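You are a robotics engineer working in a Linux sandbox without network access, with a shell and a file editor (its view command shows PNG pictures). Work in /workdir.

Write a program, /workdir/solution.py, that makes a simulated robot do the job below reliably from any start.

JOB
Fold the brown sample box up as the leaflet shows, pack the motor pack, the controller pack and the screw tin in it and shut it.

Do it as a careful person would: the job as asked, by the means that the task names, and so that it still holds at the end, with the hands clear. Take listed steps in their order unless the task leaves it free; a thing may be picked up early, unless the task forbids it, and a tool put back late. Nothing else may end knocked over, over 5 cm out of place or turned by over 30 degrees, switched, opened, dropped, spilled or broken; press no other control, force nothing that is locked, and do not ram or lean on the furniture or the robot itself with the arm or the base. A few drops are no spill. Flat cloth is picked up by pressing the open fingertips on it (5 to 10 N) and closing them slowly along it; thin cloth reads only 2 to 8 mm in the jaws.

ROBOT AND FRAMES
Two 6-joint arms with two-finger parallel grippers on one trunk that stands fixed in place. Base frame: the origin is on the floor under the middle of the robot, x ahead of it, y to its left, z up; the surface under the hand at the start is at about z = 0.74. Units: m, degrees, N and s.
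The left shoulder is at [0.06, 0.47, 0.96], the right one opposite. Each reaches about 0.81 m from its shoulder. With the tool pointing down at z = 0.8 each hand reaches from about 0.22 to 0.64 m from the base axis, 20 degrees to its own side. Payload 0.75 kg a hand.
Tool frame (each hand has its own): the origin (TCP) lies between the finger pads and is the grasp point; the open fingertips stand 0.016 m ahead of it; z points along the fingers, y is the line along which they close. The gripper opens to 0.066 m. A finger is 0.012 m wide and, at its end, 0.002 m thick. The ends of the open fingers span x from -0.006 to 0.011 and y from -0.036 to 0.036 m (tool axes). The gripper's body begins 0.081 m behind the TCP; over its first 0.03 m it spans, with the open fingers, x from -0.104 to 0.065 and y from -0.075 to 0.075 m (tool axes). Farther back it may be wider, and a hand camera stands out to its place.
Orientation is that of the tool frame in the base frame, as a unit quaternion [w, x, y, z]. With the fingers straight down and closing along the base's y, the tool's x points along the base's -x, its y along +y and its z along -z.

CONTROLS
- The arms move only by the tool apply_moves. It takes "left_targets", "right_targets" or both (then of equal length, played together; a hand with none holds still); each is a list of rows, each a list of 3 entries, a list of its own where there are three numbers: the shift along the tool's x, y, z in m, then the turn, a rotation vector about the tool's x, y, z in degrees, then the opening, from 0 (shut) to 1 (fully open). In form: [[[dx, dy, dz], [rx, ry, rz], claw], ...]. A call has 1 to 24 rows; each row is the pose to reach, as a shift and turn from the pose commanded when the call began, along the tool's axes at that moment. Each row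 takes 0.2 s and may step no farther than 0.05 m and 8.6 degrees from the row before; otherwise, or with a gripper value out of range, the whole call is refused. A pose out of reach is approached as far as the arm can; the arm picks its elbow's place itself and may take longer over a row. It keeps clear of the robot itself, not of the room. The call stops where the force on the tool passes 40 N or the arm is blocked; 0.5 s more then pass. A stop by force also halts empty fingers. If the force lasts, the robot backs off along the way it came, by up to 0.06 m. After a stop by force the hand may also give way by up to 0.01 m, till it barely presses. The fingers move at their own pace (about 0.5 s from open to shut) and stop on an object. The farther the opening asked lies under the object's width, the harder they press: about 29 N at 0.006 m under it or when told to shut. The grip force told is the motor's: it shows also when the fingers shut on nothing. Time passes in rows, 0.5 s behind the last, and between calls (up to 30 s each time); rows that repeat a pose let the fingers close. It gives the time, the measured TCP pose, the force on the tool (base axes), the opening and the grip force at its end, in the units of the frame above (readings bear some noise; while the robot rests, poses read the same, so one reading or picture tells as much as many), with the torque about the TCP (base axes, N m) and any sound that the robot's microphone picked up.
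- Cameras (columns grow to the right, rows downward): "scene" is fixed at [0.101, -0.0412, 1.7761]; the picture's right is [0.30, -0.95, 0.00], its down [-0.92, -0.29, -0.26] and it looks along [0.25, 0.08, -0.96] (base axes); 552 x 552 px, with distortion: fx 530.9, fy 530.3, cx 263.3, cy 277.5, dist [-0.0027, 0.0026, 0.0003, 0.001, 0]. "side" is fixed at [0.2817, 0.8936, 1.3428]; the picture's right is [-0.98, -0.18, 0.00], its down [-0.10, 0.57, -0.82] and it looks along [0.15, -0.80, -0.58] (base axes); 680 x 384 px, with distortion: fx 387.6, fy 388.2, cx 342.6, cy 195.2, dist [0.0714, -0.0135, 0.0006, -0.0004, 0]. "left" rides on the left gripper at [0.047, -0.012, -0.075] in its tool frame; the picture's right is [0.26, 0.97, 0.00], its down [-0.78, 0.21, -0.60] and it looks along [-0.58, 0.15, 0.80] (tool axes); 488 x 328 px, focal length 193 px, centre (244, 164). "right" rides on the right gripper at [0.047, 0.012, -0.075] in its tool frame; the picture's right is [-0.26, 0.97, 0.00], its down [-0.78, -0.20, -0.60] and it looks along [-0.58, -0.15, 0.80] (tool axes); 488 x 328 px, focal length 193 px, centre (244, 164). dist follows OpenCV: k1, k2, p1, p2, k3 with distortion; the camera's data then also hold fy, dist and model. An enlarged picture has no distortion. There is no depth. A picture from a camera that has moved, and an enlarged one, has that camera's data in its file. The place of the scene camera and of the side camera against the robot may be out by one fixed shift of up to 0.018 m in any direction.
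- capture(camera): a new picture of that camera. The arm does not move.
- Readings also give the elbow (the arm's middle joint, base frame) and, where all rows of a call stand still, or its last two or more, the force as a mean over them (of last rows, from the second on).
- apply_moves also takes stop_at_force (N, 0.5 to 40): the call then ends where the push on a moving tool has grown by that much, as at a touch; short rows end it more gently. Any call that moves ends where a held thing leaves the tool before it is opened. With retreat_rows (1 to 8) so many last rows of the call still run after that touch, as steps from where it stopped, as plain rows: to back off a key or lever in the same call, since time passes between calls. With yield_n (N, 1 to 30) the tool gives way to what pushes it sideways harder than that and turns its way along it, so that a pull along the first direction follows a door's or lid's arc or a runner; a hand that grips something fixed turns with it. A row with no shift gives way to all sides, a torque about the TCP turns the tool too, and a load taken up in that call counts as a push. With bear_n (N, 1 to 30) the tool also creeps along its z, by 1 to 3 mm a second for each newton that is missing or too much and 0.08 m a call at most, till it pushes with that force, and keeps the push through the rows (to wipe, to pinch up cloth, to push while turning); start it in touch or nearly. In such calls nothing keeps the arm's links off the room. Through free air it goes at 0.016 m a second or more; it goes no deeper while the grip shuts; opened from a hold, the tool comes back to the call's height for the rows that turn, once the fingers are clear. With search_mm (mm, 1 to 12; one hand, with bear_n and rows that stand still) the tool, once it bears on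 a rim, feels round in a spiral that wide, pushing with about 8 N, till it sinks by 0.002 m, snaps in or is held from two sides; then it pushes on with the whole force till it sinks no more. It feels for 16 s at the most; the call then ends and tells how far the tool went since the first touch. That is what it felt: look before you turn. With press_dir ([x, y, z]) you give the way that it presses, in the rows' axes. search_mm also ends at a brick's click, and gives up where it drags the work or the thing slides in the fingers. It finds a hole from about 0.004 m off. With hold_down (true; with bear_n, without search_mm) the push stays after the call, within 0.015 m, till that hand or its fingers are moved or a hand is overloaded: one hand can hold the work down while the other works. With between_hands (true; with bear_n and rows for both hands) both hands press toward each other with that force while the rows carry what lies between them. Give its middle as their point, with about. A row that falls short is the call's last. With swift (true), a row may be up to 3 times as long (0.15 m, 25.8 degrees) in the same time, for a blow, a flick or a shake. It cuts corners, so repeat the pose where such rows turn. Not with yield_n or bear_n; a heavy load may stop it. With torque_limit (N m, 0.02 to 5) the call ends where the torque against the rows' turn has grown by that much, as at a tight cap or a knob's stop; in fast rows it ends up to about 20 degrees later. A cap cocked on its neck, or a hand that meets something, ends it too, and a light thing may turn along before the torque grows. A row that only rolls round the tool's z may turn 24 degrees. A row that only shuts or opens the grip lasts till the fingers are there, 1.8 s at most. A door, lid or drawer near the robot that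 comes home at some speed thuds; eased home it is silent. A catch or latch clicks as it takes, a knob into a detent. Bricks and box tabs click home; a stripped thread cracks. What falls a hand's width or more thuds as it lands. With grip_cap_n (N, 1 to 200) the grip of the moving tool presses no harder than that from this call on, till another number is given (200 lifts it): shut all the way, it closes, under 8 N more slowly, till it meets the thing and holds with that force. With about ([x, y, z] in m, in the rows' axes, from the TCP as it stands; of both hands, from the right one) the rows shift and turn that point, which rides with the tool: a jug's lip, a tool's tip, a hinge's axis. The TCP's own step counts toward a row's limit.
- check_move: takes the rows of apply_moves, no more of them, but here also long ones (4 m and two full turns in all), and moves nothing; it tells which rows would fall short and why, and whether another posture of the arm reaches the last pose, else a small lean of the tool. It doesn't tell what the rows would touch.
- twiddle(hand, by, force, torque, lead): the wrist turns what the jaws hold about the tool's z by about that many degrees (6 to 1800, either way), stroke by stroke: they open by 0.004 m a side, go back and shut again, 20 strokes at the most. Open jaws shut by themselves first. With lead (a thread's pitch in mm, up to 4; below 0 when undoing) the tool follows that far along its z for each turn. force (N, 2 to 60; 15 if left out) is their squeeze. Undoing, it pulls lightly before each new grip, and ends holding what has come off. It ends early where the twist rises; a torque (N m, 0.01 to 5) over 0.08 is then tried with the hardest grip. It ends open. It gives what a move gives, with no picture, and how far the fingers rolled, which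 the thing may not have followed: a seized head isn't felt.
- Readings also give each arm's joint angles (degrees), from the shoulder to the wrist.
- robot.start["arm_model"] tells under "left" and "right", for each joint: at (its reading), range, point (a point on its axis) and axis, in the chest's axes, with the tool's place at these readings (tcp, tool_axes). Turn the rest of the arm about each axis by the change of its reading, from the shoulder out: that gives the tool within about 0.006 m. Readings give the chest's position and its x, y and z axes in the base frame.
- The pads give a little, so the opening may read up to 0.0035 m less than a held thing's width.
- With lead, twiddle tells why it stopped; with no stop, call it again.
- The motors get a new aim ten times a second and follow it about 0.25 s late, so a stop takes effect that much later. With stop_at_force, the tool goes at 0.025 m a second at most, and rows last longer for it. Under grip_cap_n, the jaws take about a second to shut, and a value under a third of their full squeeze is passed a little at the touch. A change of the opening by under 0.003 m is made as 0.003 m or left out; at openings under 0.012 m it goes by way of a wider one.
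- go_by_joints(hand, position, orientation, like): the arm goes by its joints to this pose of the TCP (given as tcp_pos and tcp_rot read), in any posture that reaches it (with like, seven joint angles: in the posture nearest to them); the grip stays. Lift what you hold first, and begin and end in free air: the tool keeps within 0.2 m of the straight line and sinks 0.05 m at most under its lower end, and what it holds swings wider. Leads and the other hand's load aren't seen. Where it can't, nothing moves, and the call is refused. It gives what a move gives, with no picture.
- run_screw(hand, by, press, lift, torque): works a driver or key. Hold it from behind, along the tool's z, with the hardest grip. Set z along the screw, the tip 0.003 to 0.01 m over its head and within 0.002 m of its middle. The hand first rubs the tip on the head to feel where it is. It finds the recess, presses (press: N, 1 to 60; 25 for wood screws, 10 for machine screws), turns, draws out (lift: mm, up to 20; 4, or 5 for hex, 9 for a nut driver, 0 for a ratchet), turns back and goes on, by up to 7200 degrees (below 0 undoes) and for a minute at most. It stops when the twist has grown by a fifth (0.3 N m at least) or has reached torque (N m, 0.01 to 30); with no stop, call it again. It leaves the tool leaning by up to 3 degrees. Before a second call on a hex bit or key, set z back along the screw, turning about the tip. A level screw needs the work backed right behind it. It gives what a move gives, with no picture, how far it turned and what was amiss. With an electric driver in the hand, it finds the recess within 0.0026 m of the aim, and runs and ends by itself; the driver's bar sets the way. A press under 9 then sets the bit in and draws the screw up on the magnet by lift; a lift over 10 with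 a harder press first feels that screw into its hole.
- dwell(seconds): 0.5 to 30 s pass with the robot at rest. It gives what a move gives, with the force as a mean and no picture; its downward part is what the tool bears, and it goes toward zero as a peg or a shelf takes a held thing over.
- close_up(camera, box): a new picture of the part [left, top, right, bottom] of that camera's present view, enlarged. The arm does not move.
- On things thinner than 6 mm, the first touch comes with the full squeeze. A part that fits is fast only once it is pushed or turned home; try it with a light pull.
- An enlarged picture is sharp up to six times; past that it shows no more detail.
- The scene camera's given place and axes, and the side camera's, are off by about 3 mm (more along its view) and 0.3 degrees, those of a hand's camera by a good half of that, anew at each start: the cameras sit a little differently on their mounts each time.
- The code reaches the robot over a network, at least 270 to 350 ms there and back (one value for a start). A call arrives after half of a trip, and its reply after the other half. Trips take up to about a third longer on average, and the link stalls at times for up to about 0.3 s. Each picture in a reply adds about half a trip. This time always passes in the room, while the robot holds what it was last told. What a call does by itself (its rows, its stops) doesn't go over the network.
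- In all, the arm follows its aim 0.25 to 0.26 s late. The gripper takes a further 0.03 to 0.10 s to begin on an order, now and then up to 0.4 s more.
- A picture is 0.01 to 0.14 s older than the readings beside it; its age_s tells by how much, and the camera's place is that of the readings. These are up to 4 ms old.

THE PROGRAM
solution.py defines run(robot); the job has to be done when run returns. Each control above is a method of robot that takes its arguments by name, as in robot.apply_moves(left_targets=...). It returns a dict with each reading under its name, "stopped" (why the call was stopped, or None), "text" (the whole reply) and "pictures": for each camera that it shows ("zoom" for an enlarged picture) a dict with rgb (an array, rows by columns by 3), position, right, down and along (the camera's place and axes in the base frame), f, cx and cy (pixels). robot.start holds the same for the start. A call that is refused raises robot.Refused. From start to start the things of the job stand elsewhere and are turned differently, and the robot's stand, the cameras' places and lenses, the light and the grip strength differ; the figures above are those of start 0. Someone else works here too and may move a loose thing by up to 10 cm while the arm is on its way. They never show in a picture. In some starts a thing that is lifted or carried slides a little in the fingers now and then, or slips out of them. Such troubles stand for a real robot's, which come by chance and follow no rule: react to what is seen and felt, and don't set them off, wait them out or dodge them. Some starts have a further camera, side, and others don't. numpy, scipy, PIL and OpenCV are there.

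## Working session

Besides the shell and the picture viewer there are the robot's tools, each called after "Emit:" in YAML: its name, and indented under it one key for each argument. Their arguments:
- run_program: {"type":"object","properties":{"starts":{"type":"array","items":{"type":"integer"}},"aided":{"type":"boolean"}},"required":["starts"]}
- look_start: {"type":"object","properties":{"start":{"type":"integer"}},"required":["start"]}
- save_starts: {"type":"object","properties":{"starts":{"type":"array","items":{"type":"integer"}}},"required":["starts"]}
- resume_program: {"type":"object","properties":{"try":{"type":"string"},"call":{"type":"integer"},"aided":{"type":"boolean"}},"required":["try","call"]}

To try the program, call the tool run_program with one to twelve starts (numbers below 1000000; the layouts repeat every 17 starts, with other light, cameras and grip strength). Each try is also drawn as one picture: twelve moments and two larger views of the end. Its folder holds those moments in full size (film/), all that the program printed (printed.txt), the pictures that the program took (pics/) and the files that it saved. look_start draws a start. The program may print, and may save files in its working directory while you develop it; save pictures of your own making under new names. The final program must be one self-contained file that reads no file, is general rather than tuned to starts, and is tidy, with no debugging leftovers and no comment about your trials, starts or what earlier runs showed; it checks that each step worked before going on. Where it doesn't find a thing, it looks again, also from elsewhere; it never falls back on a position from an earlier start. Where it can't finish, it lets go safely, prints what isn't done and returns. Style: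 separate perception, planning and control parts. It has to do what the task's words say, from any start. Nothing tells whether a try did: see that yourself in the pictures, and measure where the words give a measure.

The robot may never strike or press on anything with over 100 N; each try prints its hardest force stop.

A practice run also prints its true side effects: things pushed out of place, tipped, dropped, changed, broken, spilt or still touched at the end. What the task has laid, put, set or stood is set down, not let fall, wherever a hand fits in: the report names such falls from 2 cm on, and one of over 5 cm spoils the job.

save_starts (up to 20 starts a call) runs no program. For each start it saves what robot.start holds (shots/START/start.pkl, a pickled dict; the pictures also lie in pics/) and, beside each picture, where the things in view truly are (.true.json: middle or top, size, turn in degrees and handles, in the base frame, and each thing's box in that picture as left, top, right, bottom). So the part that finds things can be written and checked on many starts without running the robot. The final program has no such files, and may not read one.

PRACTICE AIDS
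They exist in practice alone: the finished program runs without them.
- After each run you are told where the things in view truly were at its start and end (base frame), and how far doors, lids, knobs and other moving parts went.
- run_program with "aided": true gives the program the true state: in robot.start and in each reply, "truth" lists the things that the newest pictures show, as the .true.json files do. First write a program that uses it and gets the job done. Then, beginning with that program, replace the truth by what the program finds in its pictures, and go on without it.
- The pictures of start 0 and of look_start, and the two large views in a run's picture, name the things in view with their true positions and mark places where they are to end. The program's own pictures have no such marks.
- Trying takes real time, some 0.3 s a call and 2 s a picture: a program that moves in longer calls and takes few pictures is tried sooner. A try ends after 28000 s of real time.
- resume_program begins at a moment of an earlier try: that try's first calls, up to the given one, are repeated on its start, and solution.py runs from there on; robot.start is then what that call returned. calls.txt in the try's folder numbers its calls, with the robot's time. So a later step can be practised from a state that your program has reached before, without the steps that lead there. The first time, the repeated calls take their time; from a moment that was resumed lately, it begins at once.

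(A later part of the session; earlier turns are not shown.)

```bash
cd /workdir; cat src/5_control.py; cat dev/devblock.py; cat dev/lg.py
```

```text
# =============================================================================
# Control
# =============================================================================

PARKS = {"left": way((0.26, 0.6, 1.02), DOWN, FULL), "right": way((0.26, -0.5, 1.02), DOWN, FULL)}
NO_CAP = 200
Row = namedtuple("Row", "position turn joints sense way")


class Arm:
    """One arm: turns true poses and forces into the commands that its soft joints need."""

    STIFFNESS = np.radians([120, 220, 140, 80, 80, 20])
    FRICTION = vec(0.25, 0.15, 0.4, 0.1, 0.14, 0.3)
    FRICTION_PER_LOAD = vec(0, 0.055, 0, 0, 0, 0)
    DROOP_PER_LOAD = vec(0, 0.115, 0.115, 0, 0, 0)

    def __init__(self, start, hand):
        self.linkage = Linkage(start, hand)
        self.misalignment = Misalignment(self.linkage)
        self.joints = self.linkage.from_readings(start[hand + "_joint angles"])
        self.sense = np.zeros(6)
        self.claw, self.push, self.at = FULL, np.zeros(3), TIP
        self.commanded = self.linkage.pose(self.joints)

    def aim(self):
        """The true pose that the arm was last sent to."""
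        return Way(*self.linkage.pose(self.misalignment.true_joints(self.joints)), self.claw, self.push, self.at)

    def lead(self, joints, sense, push, at):
        """How far the command has to be ahead of the joints: for friction, weight and the push."""
        tcp, turn, points, axes = self.linkage.chain(joints)
        load = self.linkage.weight_torques(joints)
        levers = np.cross(axes, (tcp + apply(turn, at))[..., None, :] - points)
        return ((self.FRICTION + self.FRICTION_PER_LOAD * np.abs(load)) * sense
                - self.DROOP_PER_LOAD * load + apply(levers, push) / self.STIFFNESS)

    def rows(self, ways, step, turn_step):
        """Commands that lead through the ways in steps no longer than those given."""
        fine, last = [], self.aim()
        for goal in ways:
            turned = to_rotvec(last.turn.T @ goal.turn)
            count = max(np.linalg.norm(goal.position - last.position) / step, np.linalg.norm(turned) / turn_step,
                        np.linalg.norm(goal.push - last.push) / 4, 1)
            for share in np.linspace(0, 1, int(np.ceil(count - 1e-3)) + 1)[1:]:
                fine.append(Way(last.position + share * (goal.position - last.position),
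                                last.turn @ from_rotvec(share * turned), last.claw + share * (goal.claw - last.claw),
                                last.push + share * (goal.push - last.push), goal.at))
            last = goal
        positions, turns, _, pushes, ats = (np.array(column) for column in zip(*fine))
        true_joints, spare = self.linkage.solve(positions, turns)
        joints = self.misalignment.motor_joints(true_joints)
        moves = np.diff(np.vstack([self.joints, joints]), axis=0)
        if spare.min() < -3.9 or np.abs(moves).max() > 60:
            raise Trouble("a pose is out of the arm's reach")
        senses = [self.sense]
        for move in moves:
            senses.append(np.clip(senses[-1] + move / 0.08, -1, 1))
        senses = np.array(senses[1:])
        commands = self.linkage.pose(joints + self.lead(joints, senses, pushes, ats))
        return self.within_limits([Row(*row) for row in zip(*commands, joints, senses, fine)])

    def within_limits(self, rows):
        result, (position, turn) = [], self.commanded
        for row in rows:
            shift, turned = row.position - position, to_rotvec(turn.T @ row.turn)
            count = int(max(np.linalg.norm(shift) / 0.0495, np.linalg.norm(turned) / 8.5)) + 1
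            result += [row._replace(position=position + shift * k / count, turn=turn @ from_rotvec(turned * k / count))
                       for k in range(1, count + 1)]
            position, turn = row.position, row.turn
        return result

    def targets(self, rows):
        position, turn = self.commanded
        return [[((row.position - position) @ turn).tolist(), to_rotvec(turn.T @ row.turn).tolist(),
                 float(np.clip(row.way.claw / FULL, 0, 1))] for row in rows]

    def sent_to(self, row):
        self.commanded, self.joints, self.sense = (row.position, row.turn), row.joints, row.sense
        self.claw, self.push, self.at = row.way[2:]

    def halted_at(self, joints):
        """After a stop the robot holds the arm where it is, without any push."""
        self.joints, self.sense, self.push = joints, np.zeros(6), np.zeros(3)
        self.commanded = self.linkage.pose(joints + self.lead(joints, self.sense, self.push, self.at))

    def rests_at(self, position, turn):
        """Corrects the belief about the command by where the free arm has come to rest."""
        lead = self.lead(self.joints, self.sense, self.push, self.at)
        expected, expected_turn = self.linkage.pose(self.linkage.solve(*self.commanded)[0] - lead)
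        self.commanded = (self.commanded[0] + 0.8 * (position - expected),
                          from_rotvec(0.8 * to_rotvec(turn @ expected_turn.T)) @ self.commanded[1])


class Rig:
    """Both arms, and the calls to the robot."""

    def __init__(self, robot):
        self.robot, self.readings = robot, robot.start
        self.arms = {hand: Arm(robot.start, hand) for hand in HANDS}
        self.heard = ""

    def call(self, name, **arguments):
        try:
            reply = getattr(self.robot, name)(**arguments)
        except self.robot.Refused as refusal:
            raise Trouble(f"the robot refused a call: {refusal}") from None
        if "left_tcp_pos" in reply:
            self.readings = reply
        self.heard += "".join(line for line in reply["text"].splitlines() if line.startswith("heard"))
        dev_call(self, name, reply)  # DEV
        return reply

    def read_pose(self, hand):
        w, x, y, z = self.readings[hand + "_tcp_rot"]
        return vec(*self.readings[hand + "_tcp_pos"]), Rotation.from_quat([x, y, z, w]).as_matrix()

    def read_joints(self, hand):
        return self.arms[hand].linkage.from_readings(self.readings[hand + "_joint angles"])

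    def opening(self, hand):
        return self.readings[hand + "_opening"]

    def true_point(self, hand, at):
        """Where a point of the tool truly is."""
        arm, joints, (position, turn) = self.arms[hand], self.read_joints(hand), self.read_pose(hand)
        read, read_turn = arm.linkage.pose(joints)
        true, true_turn = arm.linkage.pose(arm.misalignment.true_joints(joints))
        return position + true - read + true_turn @ read_turn.T @ turn @ at

    def borne(self, hand):
        """How hard the hand presses down, by the robot's rough reading."""
        return self.readings[hand + "_wrist_force"][2]

    def lag(self, hand):
        """From where the hand was sent to where it is."""
        aim = self.arms[hand].aim()
        return self.true_point(hand, aim.at) - aim.position - aim.turn @ aim.at

    def move(self, legs, step=0.025, turn_step=6, hold=0, cap=None, carrying=False):
        """Moves one hand or both along ways. Returns False if what is carried gets away.

        The robot also stops when card springs out of the jaws; the move then goes on.
        """
        rows = {hand: self.arms[hand].rows(ways, step, turn_step) for hand, ways in legs.items()}
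        count = max(map(len, rows.values())) + hold
        rows = {hand: own + own[-1:] * (count - len(own)) for hand, own in rows.items()}
        options = {"grip_cap_n": cap} if cap else {}
        for first in range(0, count, 24):
            parts = {hand: own[first:first + 24] for hand, own in rows.items()}
            targets = {hand + "_targets": self.arms[hand].targets(part) for hand, part in parts.items()}
            stopped = self.call("apply_moves", **targets, **options)["stopped"]
            told_row = re.search(r"row (\d+)", stopped or "")
            reached = int(told_row.group(1)) if told_row else 24
            for hand, part in parts.items():
                self.arms[hand].sent_to(part[:reached][-1])
            dev_moved(self, parts, stopped)  # DEV
            if stopped:
                rest = {hand: [arm.aim()] for hand, arm in self.arms.items() if arm.push.any()}
                rest |= {hand: [row.way for row in own[min(first + reached, count - 1):]] for hand, own in rows.items()}
                for hand, arm in self.arms.items():
                    arm.halted_at(self.read_joints(hand))
                if "held thing" not in stopped:
                    raise Trouble(f"a move was {stopped}")
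                return not carrying and self.move(rest, step, turn_step)
        return True

    def settle(self, hand):
        self.arms[hand].rests_at(*self.read_pose(hand))

    def jump(self, hand, goal):
        """Goes by the joints, after which the arm's posture and command are known for sure."""
        arm = self.arms[hand]
        joints = arm.misalignment.motor_joints(arm.linkage.solve(goal.position, goal.turn)[0])
        position, turn = arm.linkage.pose(joints)
        x, y, z, w = Rotation.from_matrix(turn).as_quat().tolist()
        self.call("go_by_joints", hand=hand, position=position.tolist(), orientation=[w, x, y, z],
                  like=arm.linkage.to_readings(joints))
        arm.sent_to(Row(position, turn, joints, np.zeros(6), raised(goal, 0, claw=arm.claw)))

    def travel(self, hand, goal, clearance):
        """Goes through free air to above the goal, and down to it."""
        arm = self.arms[hand]
        start, above = (raised(w, max(0, TABLE + 0.1 - w.position[2])) for w in (arm.aim(), goal))
        route = plan_route(arm.linkage, start, above, clearance)
        self.move({hand: route}, step=0.045, turn_step=8, cap=NO_CAP)
        if np.abs(self.read_joints(hand) - arm.joints).max() > 20:
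            self.jump(hand, above)
        self.settle(hand)
        if above.position[2] > goal.position[2] + 0.002:
            self.move({hand: [goal]})
            self.settle(hand)

    def withdraw(self, hand):
        """Lets go of whatever the hand bears on or holds, and lifts it clear."""
        aim = self.arms[hand].aim()
        if aim.position[2] < TABLE + 0.2:
            loose = raised(aim, 0, claw=min(FULL, self.opening(hand) + 0.016))
            self.move({hand: [loose] * 3 + [raised(loose, max(0.04, TABLE + 0.11 - aim.position[2]))]}, step=0.015)


class Eyes:
    """Takes pictures and gives them their cameras' true places."""

    def __init__(self, rig):
        self.rig = rig
        self.scene_data = rig.robot.start["pictures"]["scene"]
        self.scene_error = np.zeros(6)
        self.whites = {}

    def take(self, camera, box=None):
        if box is None:
            data = self.rig.call("capture", camera=camera)["pictures"][camera]
        else:
            data = self.rig.call("close_up", camera=camera, box=box)["pictures"]["zoom"]
        return Picture(data, self.whites.get(camera))

    def scene(self):
        picture = self.take("scene")
        self.whites.setdefault("scene", picture.white)
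        return picture.moved(self.scene_error)

    def close_up(self, points, margin=0.03):
        """The part of the scene camera's view that holds the points."""
        whole = Picture(self.scene_data, np.ones(3)).moved(self.scene_error)
        pixels, border = whole.project(points), margin / whole.pixel_size(points).mean()
        half = min(np.ptp(pixels, axis=0).max() / 2 + border, whole.size.min() / 2)
        middle = np.clip((pixels.min(0) + pixels.max(0)) / 2, half, whole.size - half)
        return self.take("scene", np.r_[middle - half, middle + half].tolist()).moved(self.scene_error)

    def from_hand(self, hand):
        picture = self.take(hand)
        error = self.rig.arms[hand].misalignment.camera_error(self.rig.read_joints(hand), picture.position)
        return picture.moved(error)


class Folder:
    """Folds up a panel that lies on the table, with one hand astride its crease."""

    def __init__(self, job, path):
        self.job, self.rig, self.path, self.hand = job, job.rig, path, path.hand
        self.foot = self.roll = 0

    def move(self, ways, **options):
        return self.rig.move({self.hand: placed(self.job.box, ways)}, **options)

    def way(self, roll, gap, **more):
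        return self.path.way(self.foot, roll, gap, **more)

    def inset_for(self, angle):
        """How far inside the crease to stand, so that the outer finger just clears the panel."""
        if angle < 6:
            return self.path.first_inset
        return min(0.026, FULL - self.path.length * cos(angle) - 0.006)

    def true_foot(self):
        point = self.rig.true_point(self.hand, fingertip(-self.path.flip, self.rig.opening(self.hand)))
        return ((self.job.box.to_own(point) - self.path.hinge) @ self.path.frame)[0]

    def hover(self, angle):
        self.foot = -self.inset_for(angle)
        self.job.travel(self.hand, placed(self.job.box, [self.way(0, FULL, lift=0.008)])[0])

    def stand(self, inset, roll, force):
        """Sets the fingertips down. Returns the push at which they bear with about that force."""
        self.foot, self.roll = -inset, roll
        self.move([self.way(roll, FULL, lift=0.005)], step=0.012)
        self.move([self.way(roll, FULL), self.way(roll, FULL, press=14)], step=0.004)
        press = np.clip(14 + (force - self.rig.borne(self.hand)) / 1.3, 12, 27)
        self.move([self.way(roll, FULL, press=press)])
        return press

    def release(self):
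        """Opens and rolls back, with the inner fingertip staying on its spot."""
        gap, before = self.rig.opening(self.hand), self.true_foot()
        count = max(3, int((FULL - gap) / 0.0045))
        self.move([self.way(self.roll, gap, press=9)]
                  + [self.way(self.roll * (1 - k / count), min(FULL, gap + max(0.004, (FULL - gap) * (k + 1) / count)),
                              press=9) for k in range(count)] + [self.way(0, FULL, press=9)], turn_step=6.5)
        self.foot += self.true_foot() - before
        self.move([self.way(0, FULL), self.way(0, FULL, lift=0.004)], step=0.004)

    def lift(self):
        """Pinches the flat panel by its edge and rolls it up. Returns the angle to expect."""
        inset, length = self.path.first_inset, self.path.length
        press = self.stand(inset, -2, 29)
        claw = inset + length - 0.014
        self.move([self.way(-2, inset + length - 0.001, claw=claw, press=press)], hold=5, cap=8)
        gap = self.rig.opening(self.hand)
        arc = self.path.lift_arc(gap + 0.0005 - length) if gap > claw + 0.003 else []
        if arc:
            self.move([self.way(roll, gap, claw=claw, press=press) for roll in (-2.7, -3.3, -3.3)]
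                      + [self.way(roll, width, claw=claw, press=press, pull=6)
                         for roll, width, _ in [(-3.1, gap, 0)] + arc], turn_step=3.2)
            self.roll, self.foot = arc[-1][0], self.true_foot()
        held = bool(arc) and self.rig.opening(self.hand) > claw + 0.002
        self.release()
        return springs_back_to(arc[-1][2]) if held else 0

    def turn(self, angle, goal):
        """Bends the raised panel on toward the goal. Returns the angle to expect."""
        inset = self.inset_for(max(angle, 6))
        press = self.stand(inset, 0, 26)
        arc = self.path.turn_arc(inset, angle)
        self.roll, gap, reached = arc[-1]
        steep = reached - self.roll >= 50
        claw = gap - (0.003 if steep else 0.009)
        self.move([self.way(roll, width, claw=claw, press=press, pull=pull)
                   for roll, width, pull in [(0, arc[0][1], 0)] * 4 + [(*point[:2], 3) for point in arc]],
                  turn_step=4, cap=6)
        if steep:
            arc, reached = self.path.overfold_arc(inset, reached, self.roll, claw, goal)
            self.roll = arc[-1][0]
            self.move([self.way(roll, width, claw=arc[-1][1] - 0.003 if k >= len(arc) - 2 else width,
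                                press=press, pull=3) for k, (roll, width) in enumerate(arc)],
                      turn_step=5, hold=4, cap=16)
        self.release()
        return springs_back_to(reached)

    def flatten(self):
        """Lays a standing panel right over, so that it springs back to the upright only."""
        press = self.stand(self.path.length + 0.01, 22, 26)
        self.move([self.way(22, gap, press=press, pull=3) for gap in np.linspace(0.0625, 0.028, 9)]
                  + [self.way(roll, 0.028, press=press) for roll in np.linspace(22, 5, 6)], hold=2, cap=20)
        self.move([self.way(22, 0.028, press=9)], turn_step=5)
        self.move([self.way(22, gap, press=9) for gap in np.linspace(0.033, FULL, 7)]
                  + [self.way(22, FULL), self.way(22, FULL, lift=0.004)])
        return 93



# ---- development block (stripped from the final program)
import pickle as _pk, time as _tm, traceback as _tb, sys as _sys
DEVCFG = {}
D = dict(n=0, truth={}, pics=0, looks=[], t0=_tm.time(), job=None)
TRUE_NAMES = {n: n.replace("far", "right").replace("near", "left").replace(" wing", " lid wing").replace("flap", "lid flap") for n in PANELS}
_log = open("log.txt", "w")
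np.set_printoptions(precision=4, suppress=True, linewidth=220)
_print = print
def print(*a):
    dev_note(*a)
    if not str(a[0]).startswith(("calib", "items")): _print(*[str(x)[:150] for x in a])
def dev_note(*a):
    _print(D["n"], *[round(float(x), 4) if isinstance(x, (float, np.floating)) else x for x in a], file=_log, flush=True)
def dev_take(reply):
    for t in reply.get("truth") or []:
        D["truth"][t["name"].replace("brown sample box", "").strip() or "box"] = dict(t, n=D["n"])
def dev_call(rig, name, reply):
    D["n"] += 1; dev_take(reply)
    if name in ("capture", "close_up"): D["pics"] += 1
def dev_true():
    return {n: D["truth"][t]["now"] for n, t in TRUE_NAMES.items() if t in D["truth"] and "now" in D["truth"][t]}
def dev_short(a, ref=None):
    nm = lambda k: {"lid": "lid", "flap": "flap", "far wing": "fw_", "near wing": "nw_"}.get(k) or "".join(w[0] for w in k.split()).upper()
    return " ".join(f"{nm(k)}={v:.0f}" for k, v in a.items() if (abs(v) > .9 if ref is None else abs(v - ref.get(k, 0)) > 1.5))
def dev_moved(rig, parts, stopped):
    f = _sys._getframe(2); names = []
    while f and len(names) < 2:
        if f.f_code.co_name not in ("move", "follow", "together"): names.append(f.f_code.co_name)
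        elif f.f_code.co_name == "follow": names.append("+".join(f.f_locals["legs"]))
        elif f.f_code.co_name == "together": names.append(str(f.f_locals["names"][0] or f.f_locals["names"][1]))
        f = f.f_back
    a = dev_true(); b = D["truth"].get("box", {})
    s = " | ".join(f"{h[0]} lag {(rig.lag(h) * 1000).round().astype(int)} F {np.round(rig.readings[h + '_wrist_force']).astype(int)} op {rig.opening(h) * 1000:.1f}/{rig.readings[h + '_grasp_force']:.0f}" for h in parts)
    heard = [l for l in rig.readings["text"].splitlines() if "heard" in l]
    dev_note("/".join(names[::-1]), s, dev_short(a, D.get("shown", {})), *heard, *(["STOP " + stopped] if stopped else []))
    D["shown"] = {k: (v if abs(v - D.get("shown", {}).get(k, 0)) > 1.5 else D.get("shown", {}).get(k, 0)) for k, v in a.items()}
def dev_angles(job, angles):
    D["prior"] = (tuple(job.box), dict(angles))
def dev_abort(name):
    import os
    if name not in DEVCFG: return
    if int(os.getcwd().rsplit("_start", 1)[1].split("_")[0]) in DEVCFG.get(name, ()) and not D.get(name):
        D[name] = 1; raise Trouble("dev abort " + name)
def dev_stand(job):
    import os
    if "stand" not in DEVCFG: return
    name = DEVCFG.get("stand", {}).get(int(os.getcwd().rsplit("_start", 1)[1].split("_")[0]))
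    if not name or D.get("stood"): return
    D["stood"] = 1; it = ITEMS[name]; pl = job.items[name]; best = (-999, 0, 0)
    for a, b in ((42, -42), (-42, 42)):
        def at(t, z, claw): return way((0, 0, z), rot_y(t) @ DOWN, claw, at=TIP - (0, 0, 0.005))
        z0, z1 = it.height / 2 + 0.001, it.length / 2 + 0.002
        path = Path("right", hover=[at(a, 0.06, FULL)], grip=[at(a, z0, FULL)], shut=[at(a, z0, 0)], turn=[at(a, z1 + 0.012, 0)] + [at(t, z1 + 0.012, 0) for t in np.linspace(a, b, 8)] + [at(b, z1, 0)], leave=[at(b, z1, FULL)] * 4 + [at(b, 0.09, FULL)])
        for spin in range(0, 360, it.period):
            p = pl._replace(yaw=pl.yaw + spin); r = job.item_planner.clear_of(path, p, job.obstacles(name))[0]
            if r > best[0]: best = (r, path, p)
    r, path, p = best; dev_note("STAND room", r)
    if r < 0: return
    job.travel("right", placed(p, path.legs["hover"])[0])
    for leg in ("grip", "shut", "turn", "leave"): job.rig.move({"right": placed(p, path.legs[leg])}, step=0.008, hold=3, cap=14)
    job.park("right"); job.find_items([name]); dev_note("STOOD", D["truth"].get(name))
def dev_try(f):
    try: f()
    except Trouble as t: dev_note("DEVTRY", t)
def dev_looked(job, views, fit, creases):
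    b = D["truth"].get("box"); e = ""
    if b: e = f"vs true {((np.array(fit.place[:2]) - b['centre'][:2]) * 1000).round(1)} {fit.place.yaw - b['yaw']:.1f} tilt {b.get('tilt')}"
    dev_note("LOOK", np.round(fit.place, 3), e, f"{fit.matched}/{fit.expected}", "hand", (fit.errors[1:] * 1000).round(1).ravel(), [(c, round(job.angles[c]), dev_true().get(c)) for c in creases])
    D["looks"].append(dict(n=D["n"], pics=D["pics"], stage=job.done, cams=[(v[0].position, v[0].axes, v[0].white, v[0].focal, v[0].centre) for v in views], prior=D["prior"], creases=list(creases), true=dev_true(), age={n: D["n"] - D["truth"][t]["n"] for n, t in TRUE_NAMES.items() if t in D["truth"]}, box=b, place=tuple(fit.place),
                           hands={h: tuple(job.rig.arms[h].aim()[:3]) for h in HANDS}, joints={h: job.rig.read_joints(h) for h in HANDS}, items={k: tuple(v) for k, v in job.items.items()}))
    _pk.dump(D["looks"], open("looks.pkl", "wb"))
def dev_items(job):
    dev_note("ITEMS", [(n[:3], np.round(p, 3), ((np.array(p[:2]) - D["truth"][n]["centre"][:2]) * 1000).round() if n in D["truth"] else None) for n, p in job.items.items()])
class _P(_pk.Pickler):
    def reducer_override(self, o):
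        if isinstance(o, type) and globals().get(o.__name__) is o and o.__name__ not in ("cKDTree", "Rotation"): return eval, (f"__import__('builtins')._DEVG['{o.__name__}']",)
        return NotImplemented
def dev_checkpoint(job):
    dev_note("STAGE", job.stages[job.done].name, "clock", job.rig.readings["clock"], "real", round(_tm.time() - D["t0"]), "cpu", round(_tm.process_time()))
    keep = dict(arms=job.rig.arms, err=job.eyes.scene_error, whites=job.eyes.whites, scene=job.eyes.scene_data, readings={k: v for k, v in job.rig.readings.items() if k != "pictures"}, table=job.room.table, leaflet=job.room.leaflet,
                own={k: v for k, v in vars(job).items() if k not in ("rig", "eyes", "stages", "room", "box_planner", "item_planner")}, truth=D["truth"], n=D["n"])
    _P(open(f"check{job.done}.pkl", "wb")).dump(keep)
    if job.done >= DEVCFG.get("until", 99): raise Trouble("dev stop")
def dev_mark(job, name):
    dev_note("MARK", name)
    _P(open(f"mark_{name}.pkl", "wb")).dump(dict(arms=job.rig.arms, readings={k: v for k, v in job.rig.readings.items() if k != "pictures"},
        own={k: v for k, v in vars(job).items() if k not in ("rig", "eyes", "stages", "room", "box_planner", "item_planner")}, truth=D["truth"], n=D["n"]))
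def dev_start(job, robot):
    import builtins; builtins._DEVG = globals()
    dev_take(robot.start)
    if "resume" in DEVCFG:
        import os, glob
        st = os.getcwd().rsplit("_start", 1)[1].split("_")[0]
        k = _pk.load(open(glob.glob("/workdir/runs/%03d*_start%s/check%d.pkl" % (DEVCFG["resume"][0], st, DEVCFG["resume"][1]))[0], "rb"))
        job.rig.arms, job.eyes.scene_error, job.eyes.whites, job.eyes.scene_data = k["arms"], k["err"], k["whites"], k["scene"]
        job.rig.readings = k["readings"]; vars(job).update(k["own"]); D["truth"] = k["truth"]; D["n"] = k["n"]
        job.room = Room({h: a.linkage for h, a in job.rig.arms.items()}, k["table"], k["leaflet"])
        job.box_planner, job.item_planner = BoxPlanner(job.room, job.stages), ItemPlanner(job.room)
    if "at" in DEVCFG:
        k = _pk.load(open(DEVCFG["at"], "rb")); job.rig.arms = k["arms"]; job.rig.readings = k["readings"]; vars(job).update(k["own"]); D["truth"] = k["truth"]; D["n"] = k["n"]
    if "exp" in DEVCFG:
        exec(open("/workdir/dev/exp.py").read(), globals()); globals()[DEVCFG["exp"]](job); job.done = 99
    return job
def dev_fresh(job, *names):
    if not D["truth"]: return
    for n in names:
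        if D["truth"].get(TRUE_NAMES[n], {}).get("n") != D["n"]:
            a = job.angles | dev_true(); m = BoxModel(job.box, a); c = m.panel_corners()[m.NAMES.index(n)].mean(0)
            job.eyes.close_up(c[None], 0.03)
    dev_note("TRUE", [(n, dev_true().get(n), D["n"] - D["truth"].get(TRUE_NAMES[n], {}).get("n", 0)) for n in names], "tilt", D["truth"]["box"].get("tilt"))
    return dev_true()
def dev_end(job):
    print("END", job.done, dev_short(dev_true()), f"clock {job.rig.readings['clock']:.0f} real {_tm.time() - D['t0']:.0f} cpu {_tm.process_time():.0f}")
_run = run
def run(robot):
    if "resume" in DEVCFG:
        robot.start = dict(_pk.load(open("/workdir/shots/0/start.pkl", "rb")), **{k: v for k, v in robot.start.items() if k != "pictures"})
    try: _run(robot)
    except Exception:
        dev_note(_tb.format_exc()); _print(_tb.format_exc()[-400:])
import sys,glob,re
# usage: lg.py run start stage [maxlines] [regex-exclude]
run,st,stage=sys.argv[1:4]; mx=int(sys.argv[4]) if len(sys.argv)>4 else 60
ex=sys.argv[5] if len(sys.argv)>5 else 'travel|park'
for s in st.split(','):
    f=glob.glob(f'/workdir/runs/{run}*_start{s}/log.txt')[0]; print('==',s)
    on=stage=='-'; n=0
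    for l in open(f):
        if ' STAGE ' in l and stage!='-': on=stage in l
        if on and (not re.search(ex,l) or 'STOP' in l or re.search(r'[A-Z]=',l)):
            l=re.sub(r'hand \[[^\]]*\]','',l.rstrip()); l=re.sub(r'\s+',' ',l).replace('[ ','[').replace('roll_front_wall/','').replace('work_on_ears/','')
            print(l[:170]); n+=1
            if n>=mx: break
```

```bash
cd /workdir; python3 dev/lg.py 067 19,24,15,21,25 "front wall" 60 "travel|LOOK|lift/|fold_up|pinch/|hold l|withdraw|approach"; diff /tmp/src_before_066/3_paths.py src/3_paths.py
```

```text
== 19
204 STAGE front wall clock 428.2 real 846 cpu 19
215 fold_up/lift r lag [-1 -4 -1] F [-6 -12 26] op 54.5/8 WT=15 IW=17
216 fold_up/lift r lag [-1 -5 -1] F [-7 -13 26] op 52.8/8 IW=35
217 lift/release r lag [1 -1 1] F [4 3 6] op 66.1/0 WT=2 IW=13
225 pinch/grip l lag [-3 0 1] F [-2 4 1] op 12.2/0 NS=75
226 pinch/shut l lag [-1 0 2] F [-2 2 2] op 2.0/27 NS=90
233 lift r lag [4 -7 -1] F [0 -4 -2] op 0.0/25 FW=31 WT=21 IW=38 NS=88 NFE=82
234 lift r lag [-1 0 -1] F [-6 -4 3] op 60.0/1 FW=83 WT=13 IW=26 FS=71 FFE=87 NFE=89
235 over r lag [9 -3 5] F [7 1 0] op 45.5/3 FW=90 WT=36 IW=34 FS=79 FFE=95 NS=90
236 down r lag [12 3 17] F [0 -1 3] op 39.7/1 WT=45 IW=68 FS=84 FFE=93 STOP stopped in row 7 (right hand): the held thing left the tool; the commanded pose is now the mea
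237 down l lag [1 1 1] F [1 -2 16] op 2.0/28 | r lag [10 4 14] F [5 4 13] op 34.8/2 FW=88 IW=89 FFE=89
238 round r lag [-1 -1 -2] F [-3 0 5] op 32.8/1 WT=48 IW=104 FS=86
239 round r lag [-2 -2 -3] F [-5 -3 4] op 24.4/2 IW=107
240 close r lag [1 -3 -2] F [2 2 3] op 13.3/5 FW=90 WT=50 IW=122 STOP stopped in row 11 (right hand): the held thing left the tool; the commanded pose is now the measured
241 close l lag [0 0 1] F [-2 5 18] op 2.0/28 | r lag [1 -3 -1] F [-4 -5 1] op 13.3/4
242 pinch_double_wall/sink r lag [-3 -2 0] F [-8 -8 13] op 24.9/0 WT=42 IW=118
243 pinch_double_wall/pinch r lag [-2 -1 -1] F [2 3 1] op 8.4/21 WT=58 IW=122
244 pinch_double_wall/shut r lag [-2 1 -2] F [4 5 -3] op 8.4/21
244 TRUE [('wall top', 58.8, 0), ('inner wall', 120.6, 0)] tilt 0
245 leave l lag [-1 1 -2] F [0 1 -3] op 29.9/0 WT=59 IW=120
247 travel/travel l lag [0 1 -1] F [0 0 1] op 0.0/25 FS=88
248 seat_tabs/touch l lag [0 0 -1] F [0 -1 1] op 0.0/25
249 seat_tabs/press l lag [-1 1 -2] F [1 -3 27] op 0.0/24
250 seat_tabs/shut r lag [0 -2 -1] F [2 3 -5] op 8.4/21
250 TRUE [('wall top', 60.7, 0), ('inner wall', 118.9, 0)] tilt 1
251 seat_tabs/shut r lag [-1 -2 -1] F [2 3 -5] op 8.4/22 WT=61
251 TRUE [('wall top', 60.9, 0), ('inner wall', 118.7, 0)] tilt 1
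252 seat_tabs/shut r lag [-1 -2 -1] F [2 2 -5] op 8.4/21 IW=118
252 TRUE [('wall top', 61.0, 0), ('inner wall', 118.5, 0)] tilt 1
253 seat_tabs/harder l lag [-1 2 -2] F [1 -4 30] op 0.0/24
253 TRUE [('wall top', 61.4, 0), ('inner wall', 118.2, 0)] tilt 1
254 seat_tabs/shut r lag [-1 -2 -2] F [2 1 -6] op 8.4/21
254 TRUE [('wall top', 62.1, 0), ('inner wall', 117.6, 0)] tilt 1
255 seat_tabs/ease r lag [-1 -2 -2] F [2 2 0] op 13.6/0 WT=69 IW=108
255 TRUE [('wall top', 69.2, 0), ('inner wall', 108.1, 0)] tilt 0
256 seat_tabs/shut r lag [-2 -3 -2] F [-3 -1 0] op 8.7/15 WT=83 IW=97 heard: click, click
256 TRUE [('wall top', 83.2, 0), ('inner wall', 97.3, 0)] tilt 0
257 seat_tabs/leave r lag [1 -2 -2] F [0 1 -2] op 25.5/0 WT=88 IW=92
258 seat_tabs/leave l lag [0 1 -2] F [1 0 -2] op 0.0/24 IW=90
== 24
203 STAGE front wall clock 448.2 real 854 cpu 18
214 fold_up/lift r lag [-1 -4 -2] F [-7 -11 25] op 55.5/6 WT=16 IW=15
215 fold_up/lift r lag [0 -3 -2] F [-4 -9 24] op 53.0/8 IW=34
216 lift/release r lag [0 -1 -1] F [3 3 6] op 65.5/0 WT=3 IW=13
224 pinch/grip l lag [-4 -2 1] F [-2 3 2] op 12.3/0 NS=71
225 pinch/shut l lag [-2 -2 0] F [-2 4 2] op 1.8/33 NS=90
233 lift r lag [4 -5 -2] F [-1 -3 -2] op 0.0/26 FW=39 WT=17 IW=29 NFE=85
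234 lift r lag [1 0 2] F [-4 -2 3] op 60.2/0 FW=83 WT=13 IW=23 FS=71 FFE=87 NFE=89
235 over r lag [9 -2 5] F [7 -2 2] op 45.5/2 FW=90 WT=37 IW=31 FS=80 FFE=95
236 down r lag [8 5 12] F [5 4 5] op 34.5/1 FW=87 WT=91 IW=36 FS=89 FFE=89
237 round r lag [2 3 4] F [-2 -1 5] op 32.3/2 WT=97 IW=40
238 round r lag [2 -2 1] F [-1 -1 1] op 23.5/6 IW=53 STOP stopped in row 1 (right hand): the held thing left the tool; the commanded pose is now the measured one
239 round l lag [-1 0 0] F [0 -1 14] op 1.8/33 | r lag [2 -1 0] F [2 2 4] op 23.0/4 IW=55
240 close r lag [4 -1 2] F [-3 -4 4] op 18.7/31 FW=89 IW=62
241 pinch_double_wall/sink r lag [-2 -1 -1] F [-3 -3 12] op 27.0/7
242 pinch_double_wall/pinch r lag [-1 -2 -1] F [3 4 -2] op 9.0/6 WT=72 IW=109
243 pinch_double_wall/shut r lag [-1 0 -3] F [5 5 -5] op 8.3/33
243 TRUE [('wall top', 71.2, 0), ('inner wall', 109.0, 0)] tilt 0
244 leave l lag [-1 0 -4] F [0 0 -3] op 29.7/0
247 seat_tabs/touch l lag [-2 2 -3] F [-2 5 2] op 0.0/26
248 seat_tabs/press l lag [0 1 0] F [1 -3 24] op 0.0/26
249 seat_tabs/shut r lag [-1 -2 -2] F [3 3 -6] op 9.0/9 WT=84 IW=97 heard: click, click
249 TRUE [('wall top', 83.9, 0), ('inner wall', 96.7, 0)] tilt 1
250 seat_tabs/leave r lag [-1 -2 -2] F [0 0 -3] op 26.0/0 FW=90 WT=92 IW=87
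251 seat_tabs/leave l lag [1 -1 2] F [1 -1 -2] op 0.0/26
== 15
195 STAGE front wall clock 406.8 real 804 cpu 18
206 fold_up/lift r lag [1 -5 -2] F [-6 -12 27] op 54.2/7 WT=15 IW=18
207 fold_up/lift r lag [1 -4 -1] F [-7 -13 28] op 52.1/6 WT=11 IW=39
208 lift/release r lag [-1 -1 -1] F [3 3 4] op 64.5/1 WT=0 IW=15
217 pinch/shut l lag [1 4 -2] F [-2 3 1] op 1.9/24 NS=90
224 lift r lag [3 -3 0] F [-1 -4 0] op 0.0/24 FW=43 WT=10 IW=32 NFE=86
225 lift r lag [-3 1 2] F [-4 -3 2] op 60.5/1 FW=85 WT=7 IW=27 FS=72 FFE=88 NFE=89
226 over r lag [7 -2 7] F [7 0 0] op 45.3/5 FW=90 WT=29 IW=36 FS=85 FFE=92
227 down r lag [8 4 14] F [4 2 5] op 37.5/1 FW=85 WT=76 IW=44 FS=88 FFE=89
228 round r lag [1 2 4] F [-1 -1 5] op 32.5/2 FW=88 WT=95 IW=40 FS=90
229 round r lag [1 -2 2] F [-4 -5 5] op 24.2/4 WT=97 IW=50
230 close r lag [3 0 2] F [2 1 1] op 24.2/5 STOP stopped in row 1 (right hand): the held thing left the tool; the commanded pose is now the measured one
231 close l lag [1 3 -3] F [1 0 4] op 1.9/24 | r lag [4 -1 3] F [-3 -4 5] op 18.6/19 IW=62
232 pinch_double_wall/sink r lag [-1 0 -1] F [-4 -4 10] op 26.0/0 WT=90 IW=71
233 pinch_double_wall/pinch r lag [-2 -2 -2] F [4 4 0] op 8.7/19 FW=90 WT=70 IW=110
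234 pinch_double_wall/shut r lag [-2 -1 -4] F [4 4 -4] op 8.7/19
234 TRUE [('wall top', 70.6, 0), ('inner wall', 109.5, 0)] tilt 0
235 leave l lag [-3 2 -4] F [-1 1 -2] op 30.1/0
238 seat_tabs/touch l lag [-1 0 -1] F [-2 6 1] op 0.0/22
239 seat_tabs/press l lag [-2 1 -3] F [0 -1 24] op 0.0/22 WT=72 IW=108
240 seat_tabs/shut r lag [-2 -3 -3] F [3 3 -6] op 8.7/19 WT=76 IW=104
240 TRUE [('wall top', 75.8, 0), ('inner wall', 104.5, 0)] tilt 1
241 seat_tabs/shut r lag [-2 -3 -3] F [3 1 -5] op 8.7/19 WT=79 IW=102
241 TRUE [('wall top', 78.9, 0), ('inner wall', 101.5, 0)] tilt 1
242 seat_tabs/shut r lag [-2 -3 -3] F [3 3 -6] op 8.7/19 heard: click, click
242 TRUE [('wall top', 80.2, 0), ('inner wall', 100.3, 0)] tilt 1
243 seat_tabs/leave r lag [-2 -3 -3] F [-1 0 -3] op 25.7/0 WT=91 IW=88
244 seat_tabs/leave l lag [-2 -4 3] F [0 -2 -3] op 0.0/23
== 21
281 STAGE front wall clock 640.5 real 1144 cpu 20
292 fold_up/lift r lag [3 -3 0] F [-5 -12 27] op 51.3/7 WT=14 IW=14
293 fold_up/lift r lag [4 -4 0] F [-5 -12 26] op 50.0/6 IW=32
294 lift/release r lag [0 1 1] F [2 1 9] op 66.0/0 WT=0 IW=11
303 pinch/shut l lag [0 -1 -1] F [-3 4 2] op 2.0/26 NS=90
310 lift r lag [6 -6 -1] F [1 -2 0] op 0.0/20 FW=42 WT=10 IW=28 NFE=85
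311 lift r lag [1 -2 1] F [-5 -4 2] op 59.8/0 FW=85 WT=7 IW=23 FS=71 FFE=88 NFE=89
312 over r lag [7 -3 5] F [4 -2 3] op 44.5/1 FW=91 WT=36 IW=30 FS=74 FFE=104 NFE=92
313 down r lag [13 6 23] F [0 0 4] op 36.0/2 FW=88 WT=80 IW=26 FS=89 FFE=99 NFE=90 STOP stopped in row 8 (right hand): the held thing left the tool; the commanded pose is
314 down l lag [1 4 -2] F [3 -4 7] op 2.0/26 | r lag [8 4 13] F [3 2 15] op 36.7/2 WT=97 IW=37 FFE=90
315 round r lag [0 1 1] F [-2 0 6] op 32.6/2 IW=50
316 round r lag [-1 0 -1] F [-5 -3 5] op 24.8/3 IW=55
317 close r lag [0 1 0] F [1 0 1] op 24.1/3 IW=57 STOP stopped in row 3 (right hand): the held thing left the tool; the commanded pose is now the measured one
318 close l lag [-2 3 -2] F [-2 6 18] op 2.0/26 | r lag [3 0 2] F [-3 -3 2] op 19.4/26 IW=63
319 pinch_double_wall/sink r lag [-3 0 1] F [-4 -6 12] op 27.5/7
320 pinch_double_wall/pinch r lag [-2 1 0] F [3 4 2] op 15.0/17 WT=72 IW=101
321 pinch_double_wall/shut r lag [-1 0 -2] F [4 5 -3] op 8.5/26 FW=90 IW=109
321 TRUE [('wall top', 70.8, 0), ('inner wall', 109.4, 0)] tilt 0
322 leave l lag [-1 -1 -1] F [1 -1 -1] op 29.9/0
325 seat_tabs/touch l lag [0 -1 0] F [-1 6 1] op 0.0/20
326 seat_tabs/press l lag [-1 0 -2] F [0 0 22] op 0.0/20
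327 seat_tabs/shut r lag [-1 -2 -1] F [2 2 -6] op 8.8/8 WT=84 IW=96 heard: click, click
327 TRUE [('wall top', 84.2, 0), ('inner wall', 96.3, 0)] tilt 0
328 seat_tabs/leave r lag [2 -2 -1] F [1 -1 -2] op 25.8/0 WT=92 IW=88
329 seat_tabs/leave l lag [1 -6 3] F [0 1 -2] op 0.0/20
== 25
206 STAGE front wall clock 458.4 real 899 cpu 19
217 fold_up/lift r lag [0 -5 -1] F [-6 -11 28] op 54.0/6 WT=16 IW=15
218 fold_up/lift r lag [0 -6 -1] F [-6 -13 29] op 52.6/7 WT=19 IW=28
219 lift/release r lag [-1 -1 0] F [4 4 4] op 66.0/0 WT=4 IW=9
229 pinch/shut l lag [1 2 -2] F [-2 3 0] op 2.0/28 NS=90
237 lift r lag [6 -7 1] F [1 -4 -1] op 0.0/26 FW=34 WT=28 IW=26 NS=89 NFE=84
238 lift r lag [2 -3 1] F [-6 -3 3] op 60.5/0 FW=82 WT=19 IW=18 FS=73 FFE=87 NFE=89
239 over r lag [8 -3 5] F [6 2 0] op 45.4/2 FW=90 WT=45 IW=23 FS=81 FFE=96
240 down r lag [8 4 14] F [3 2 6] op 36.0/0 FW=88 WT=96 IW=25 FS=90 FFE=90
241 round r lag [8 0 10] F [-1 -2 8] op 32.9/2 IW=30 NS=90
242 round r lag [7 -1 5] F [-1 -1 2] op 24.4/2 IW=47 STOP stopped in row 1 (right hand): the held thing left the tool; the commanded pose is now the measured one
243 round l lag [2 3 -2] F [4 -4 6] op 2.0/28 | r lag [5 -1 3] F [3 2 6] op 24.6/2 IW=50
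244 close r lag [5 -1 4] F [-2 -3 3] op 18.2/31 IW=64
245 pinch_double_wall/sink r lag [1 -1 3] F [-5 -6 15] op 25.7/7 IW=62
246 pinch_double_wall/pinch r lag [2 -1 2] F [3 3 4] op 10.7/11 FW=90 WT=70 IW=108 FS=88
247 pinch_double_wall/shut r lag [1 0 0] F [4 4 -4] op 8.2/26 WT=71
247 TRUE [('wall top', 71.3, 0), ('inner wall', 108.9, 0)] tilt 0
248 leave l lag [0 1 -5] F [1 0 -2] op 29.9/0
251 seat_tabs/touch l lag [0 -3 6] F [0 -1 1] op 0.0/26
252 seat_tabs/press l lag [0 0 0] F [0 2 22] op 0.0/26
253 seat_tabs/shut r lag [1 -2 0] F [4 4 -5] op 8.8/9 WT=85 IW=96 heard: click, click
253 TRUE [('wall top', 84.6, 0), ('inner wall', 95.9, 0)] tilt 0
254 seat_tabs/leave r lag [0 -2 0] F [0 0 -1] op 25.7/0 WT=93 IW=86
255 seat_tabs/leave l lag [-1 -3 3] F [-1 0 -2] op 0.0/26
242c242
< def inner_wall_point(wall, rolled, along=36):
---
> def inner_wall_point(wall, rolled, along):
266,267c266,268
<     def on_inner(wall, rolled, along=36):
<         return vec(64, *inner_wall_point(wall, rolled, along))
---
>     def on_inner(wall, rolled):
>         # Starting near the top and drawing outward makes the lower of the two creases give way, too.
>         return vec(64, *inner_wall_point(wall, rolled, np.interp(rolled, (40, 88, 112), (24, 31, 36))))
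271,272c272,273
<         back = np.interp(wall + rolled, slopes, (24, 24, 24, 24, 21, 18))
<         below = np.interp(wall + rolled, slopes, (27, 29, 29, 27, 21, 16))
---
>         back = np.interp(wall + rolled, slopes, (24, 24, 22, 24, 21, 18))
>         below = np.interp(wall + rolled, slopes, (27, 28, 28, 27, 21, 16))
276c277
<     size = np.interp(first_roll, (18, 28), (1, 0.75))
---
>     size = np.interp(first_roll, (22, 32), (1, 0.8))
281,282c282,283
<         + [at((0, size * y, size * z), 45) for y, z in ((-99, 2.5), (-94, 20), (-85, 36), (-64, 62), (-38, 82))]
<         + [at((25, -12 * size, 90 * size), 45, 20, 20), at(on_inner(88, upright, 38), 45, 50, 60)],
---
>         + [at((0, size * y, size * z), 45) for y, z in ((-99, 2.5), (-94, 20), (-84, 35), (-60, 57), (-34, 72))]
>         + [at((25, -11 * size, 79 * size), 45, 20, 20), at(on_inner(88, upright), 45, 50, 60)],
293c294,295
<         shut=[at((60, 3.5, 6), 0)], leave=[at((60, 3.5, 6), 0, claw=26)] * 3 + [at((60, 3.5, 90), 0, claw=26)])]
---
>         shut=[at((60, 3.5, 6), 0)], ease=[at((60, 3.5, 6), 0, claw=13)],
>         leave=[at((60, 3.5, 6), 0, claw=26)] * 3 + [at((60, 3.5, 90), 0, claw=26)])]
313c315
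<                     press=[touch._replace(push=vec(0, 0, -18))],
---
>                     press=[touch._replace(push=vec(0, 0, -18))], harder=[touch._replace(push=vec(0, 0, -22))],
318,319c320,321
< def top_press_paths():
<     """Both fingertips bear on the top of the double wall."""
---
> def top_press_paths(y=-0.073, z=0.056, force=14):
>     """Both fingertips bear on the box from above: on the top of the double wall, unless told otherwise."""
321,322c323,324
<         touch = way((0, -0.073, 0.056), rot_x(35) @ DOWN @ rot_z(spin), FULL)
<         return Path("right", hover=[raised(touch, 0.012)], hold=[touch, touch._replace(push=vec(0, 0, -14))],
---
>         touch = way((0, y, z), rot_x(35) @ DOWN @ rot_z(spin), FULL)
>         return Path("right", hover=[raised(touch, 0.012)], hold=[touch, touch._replace(push=vec(0, 0, -force))],
404c406
<             enter=[both(68, 52, 6), both(74, 52, 5), both(80, 52, 4)], home=[both(82, 52, 2), both(88, 52, 1)],
---
>             enter=[both(68, 52, 6), both(73, 52, 5), both(78, 52, 4)], home=[both(80, 52, 2), both(88, 52, 1)],
419,420c421,422
<         def both(angle, bend, push):
<             return across_lid(on_flap(89, angle, bend, 23, 3), on_lid(89, angle, 118, 2.5), push, tilt, spin)
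---
>         def both(angle, bend, along, push):
>             return across_lid(on_flap(89, angle, bend, along, 3), on_lid(89, angle, 118, 2.5), push, tilt, spin)
432,433c434,436
<             enter=[both(67, 114, (5, -1)), both(72, 110, (4, -3)), both(77, 107, (3, -4)), both(81, 104, (2, -4))],
<             home=[upper(81, 20, 38, 3), upper(82, 18, 52, 3), upper(86, 22, 60, 3), upper(92, 25, 60, 3)],
---
>             enter=[both(67, 114, 23, (5, -1)), both(72, 110, 22, (4.5, -3)), both(76, 107, 19, (4, -4)),
>                    both(79, 105, 16, (2, -4))],
>             home=[upper(79, 18, 40, 3), upper(81, 15, 54, 3), upper(86, 20, 60, 3), upper(92, 25, 60, 4)],
```

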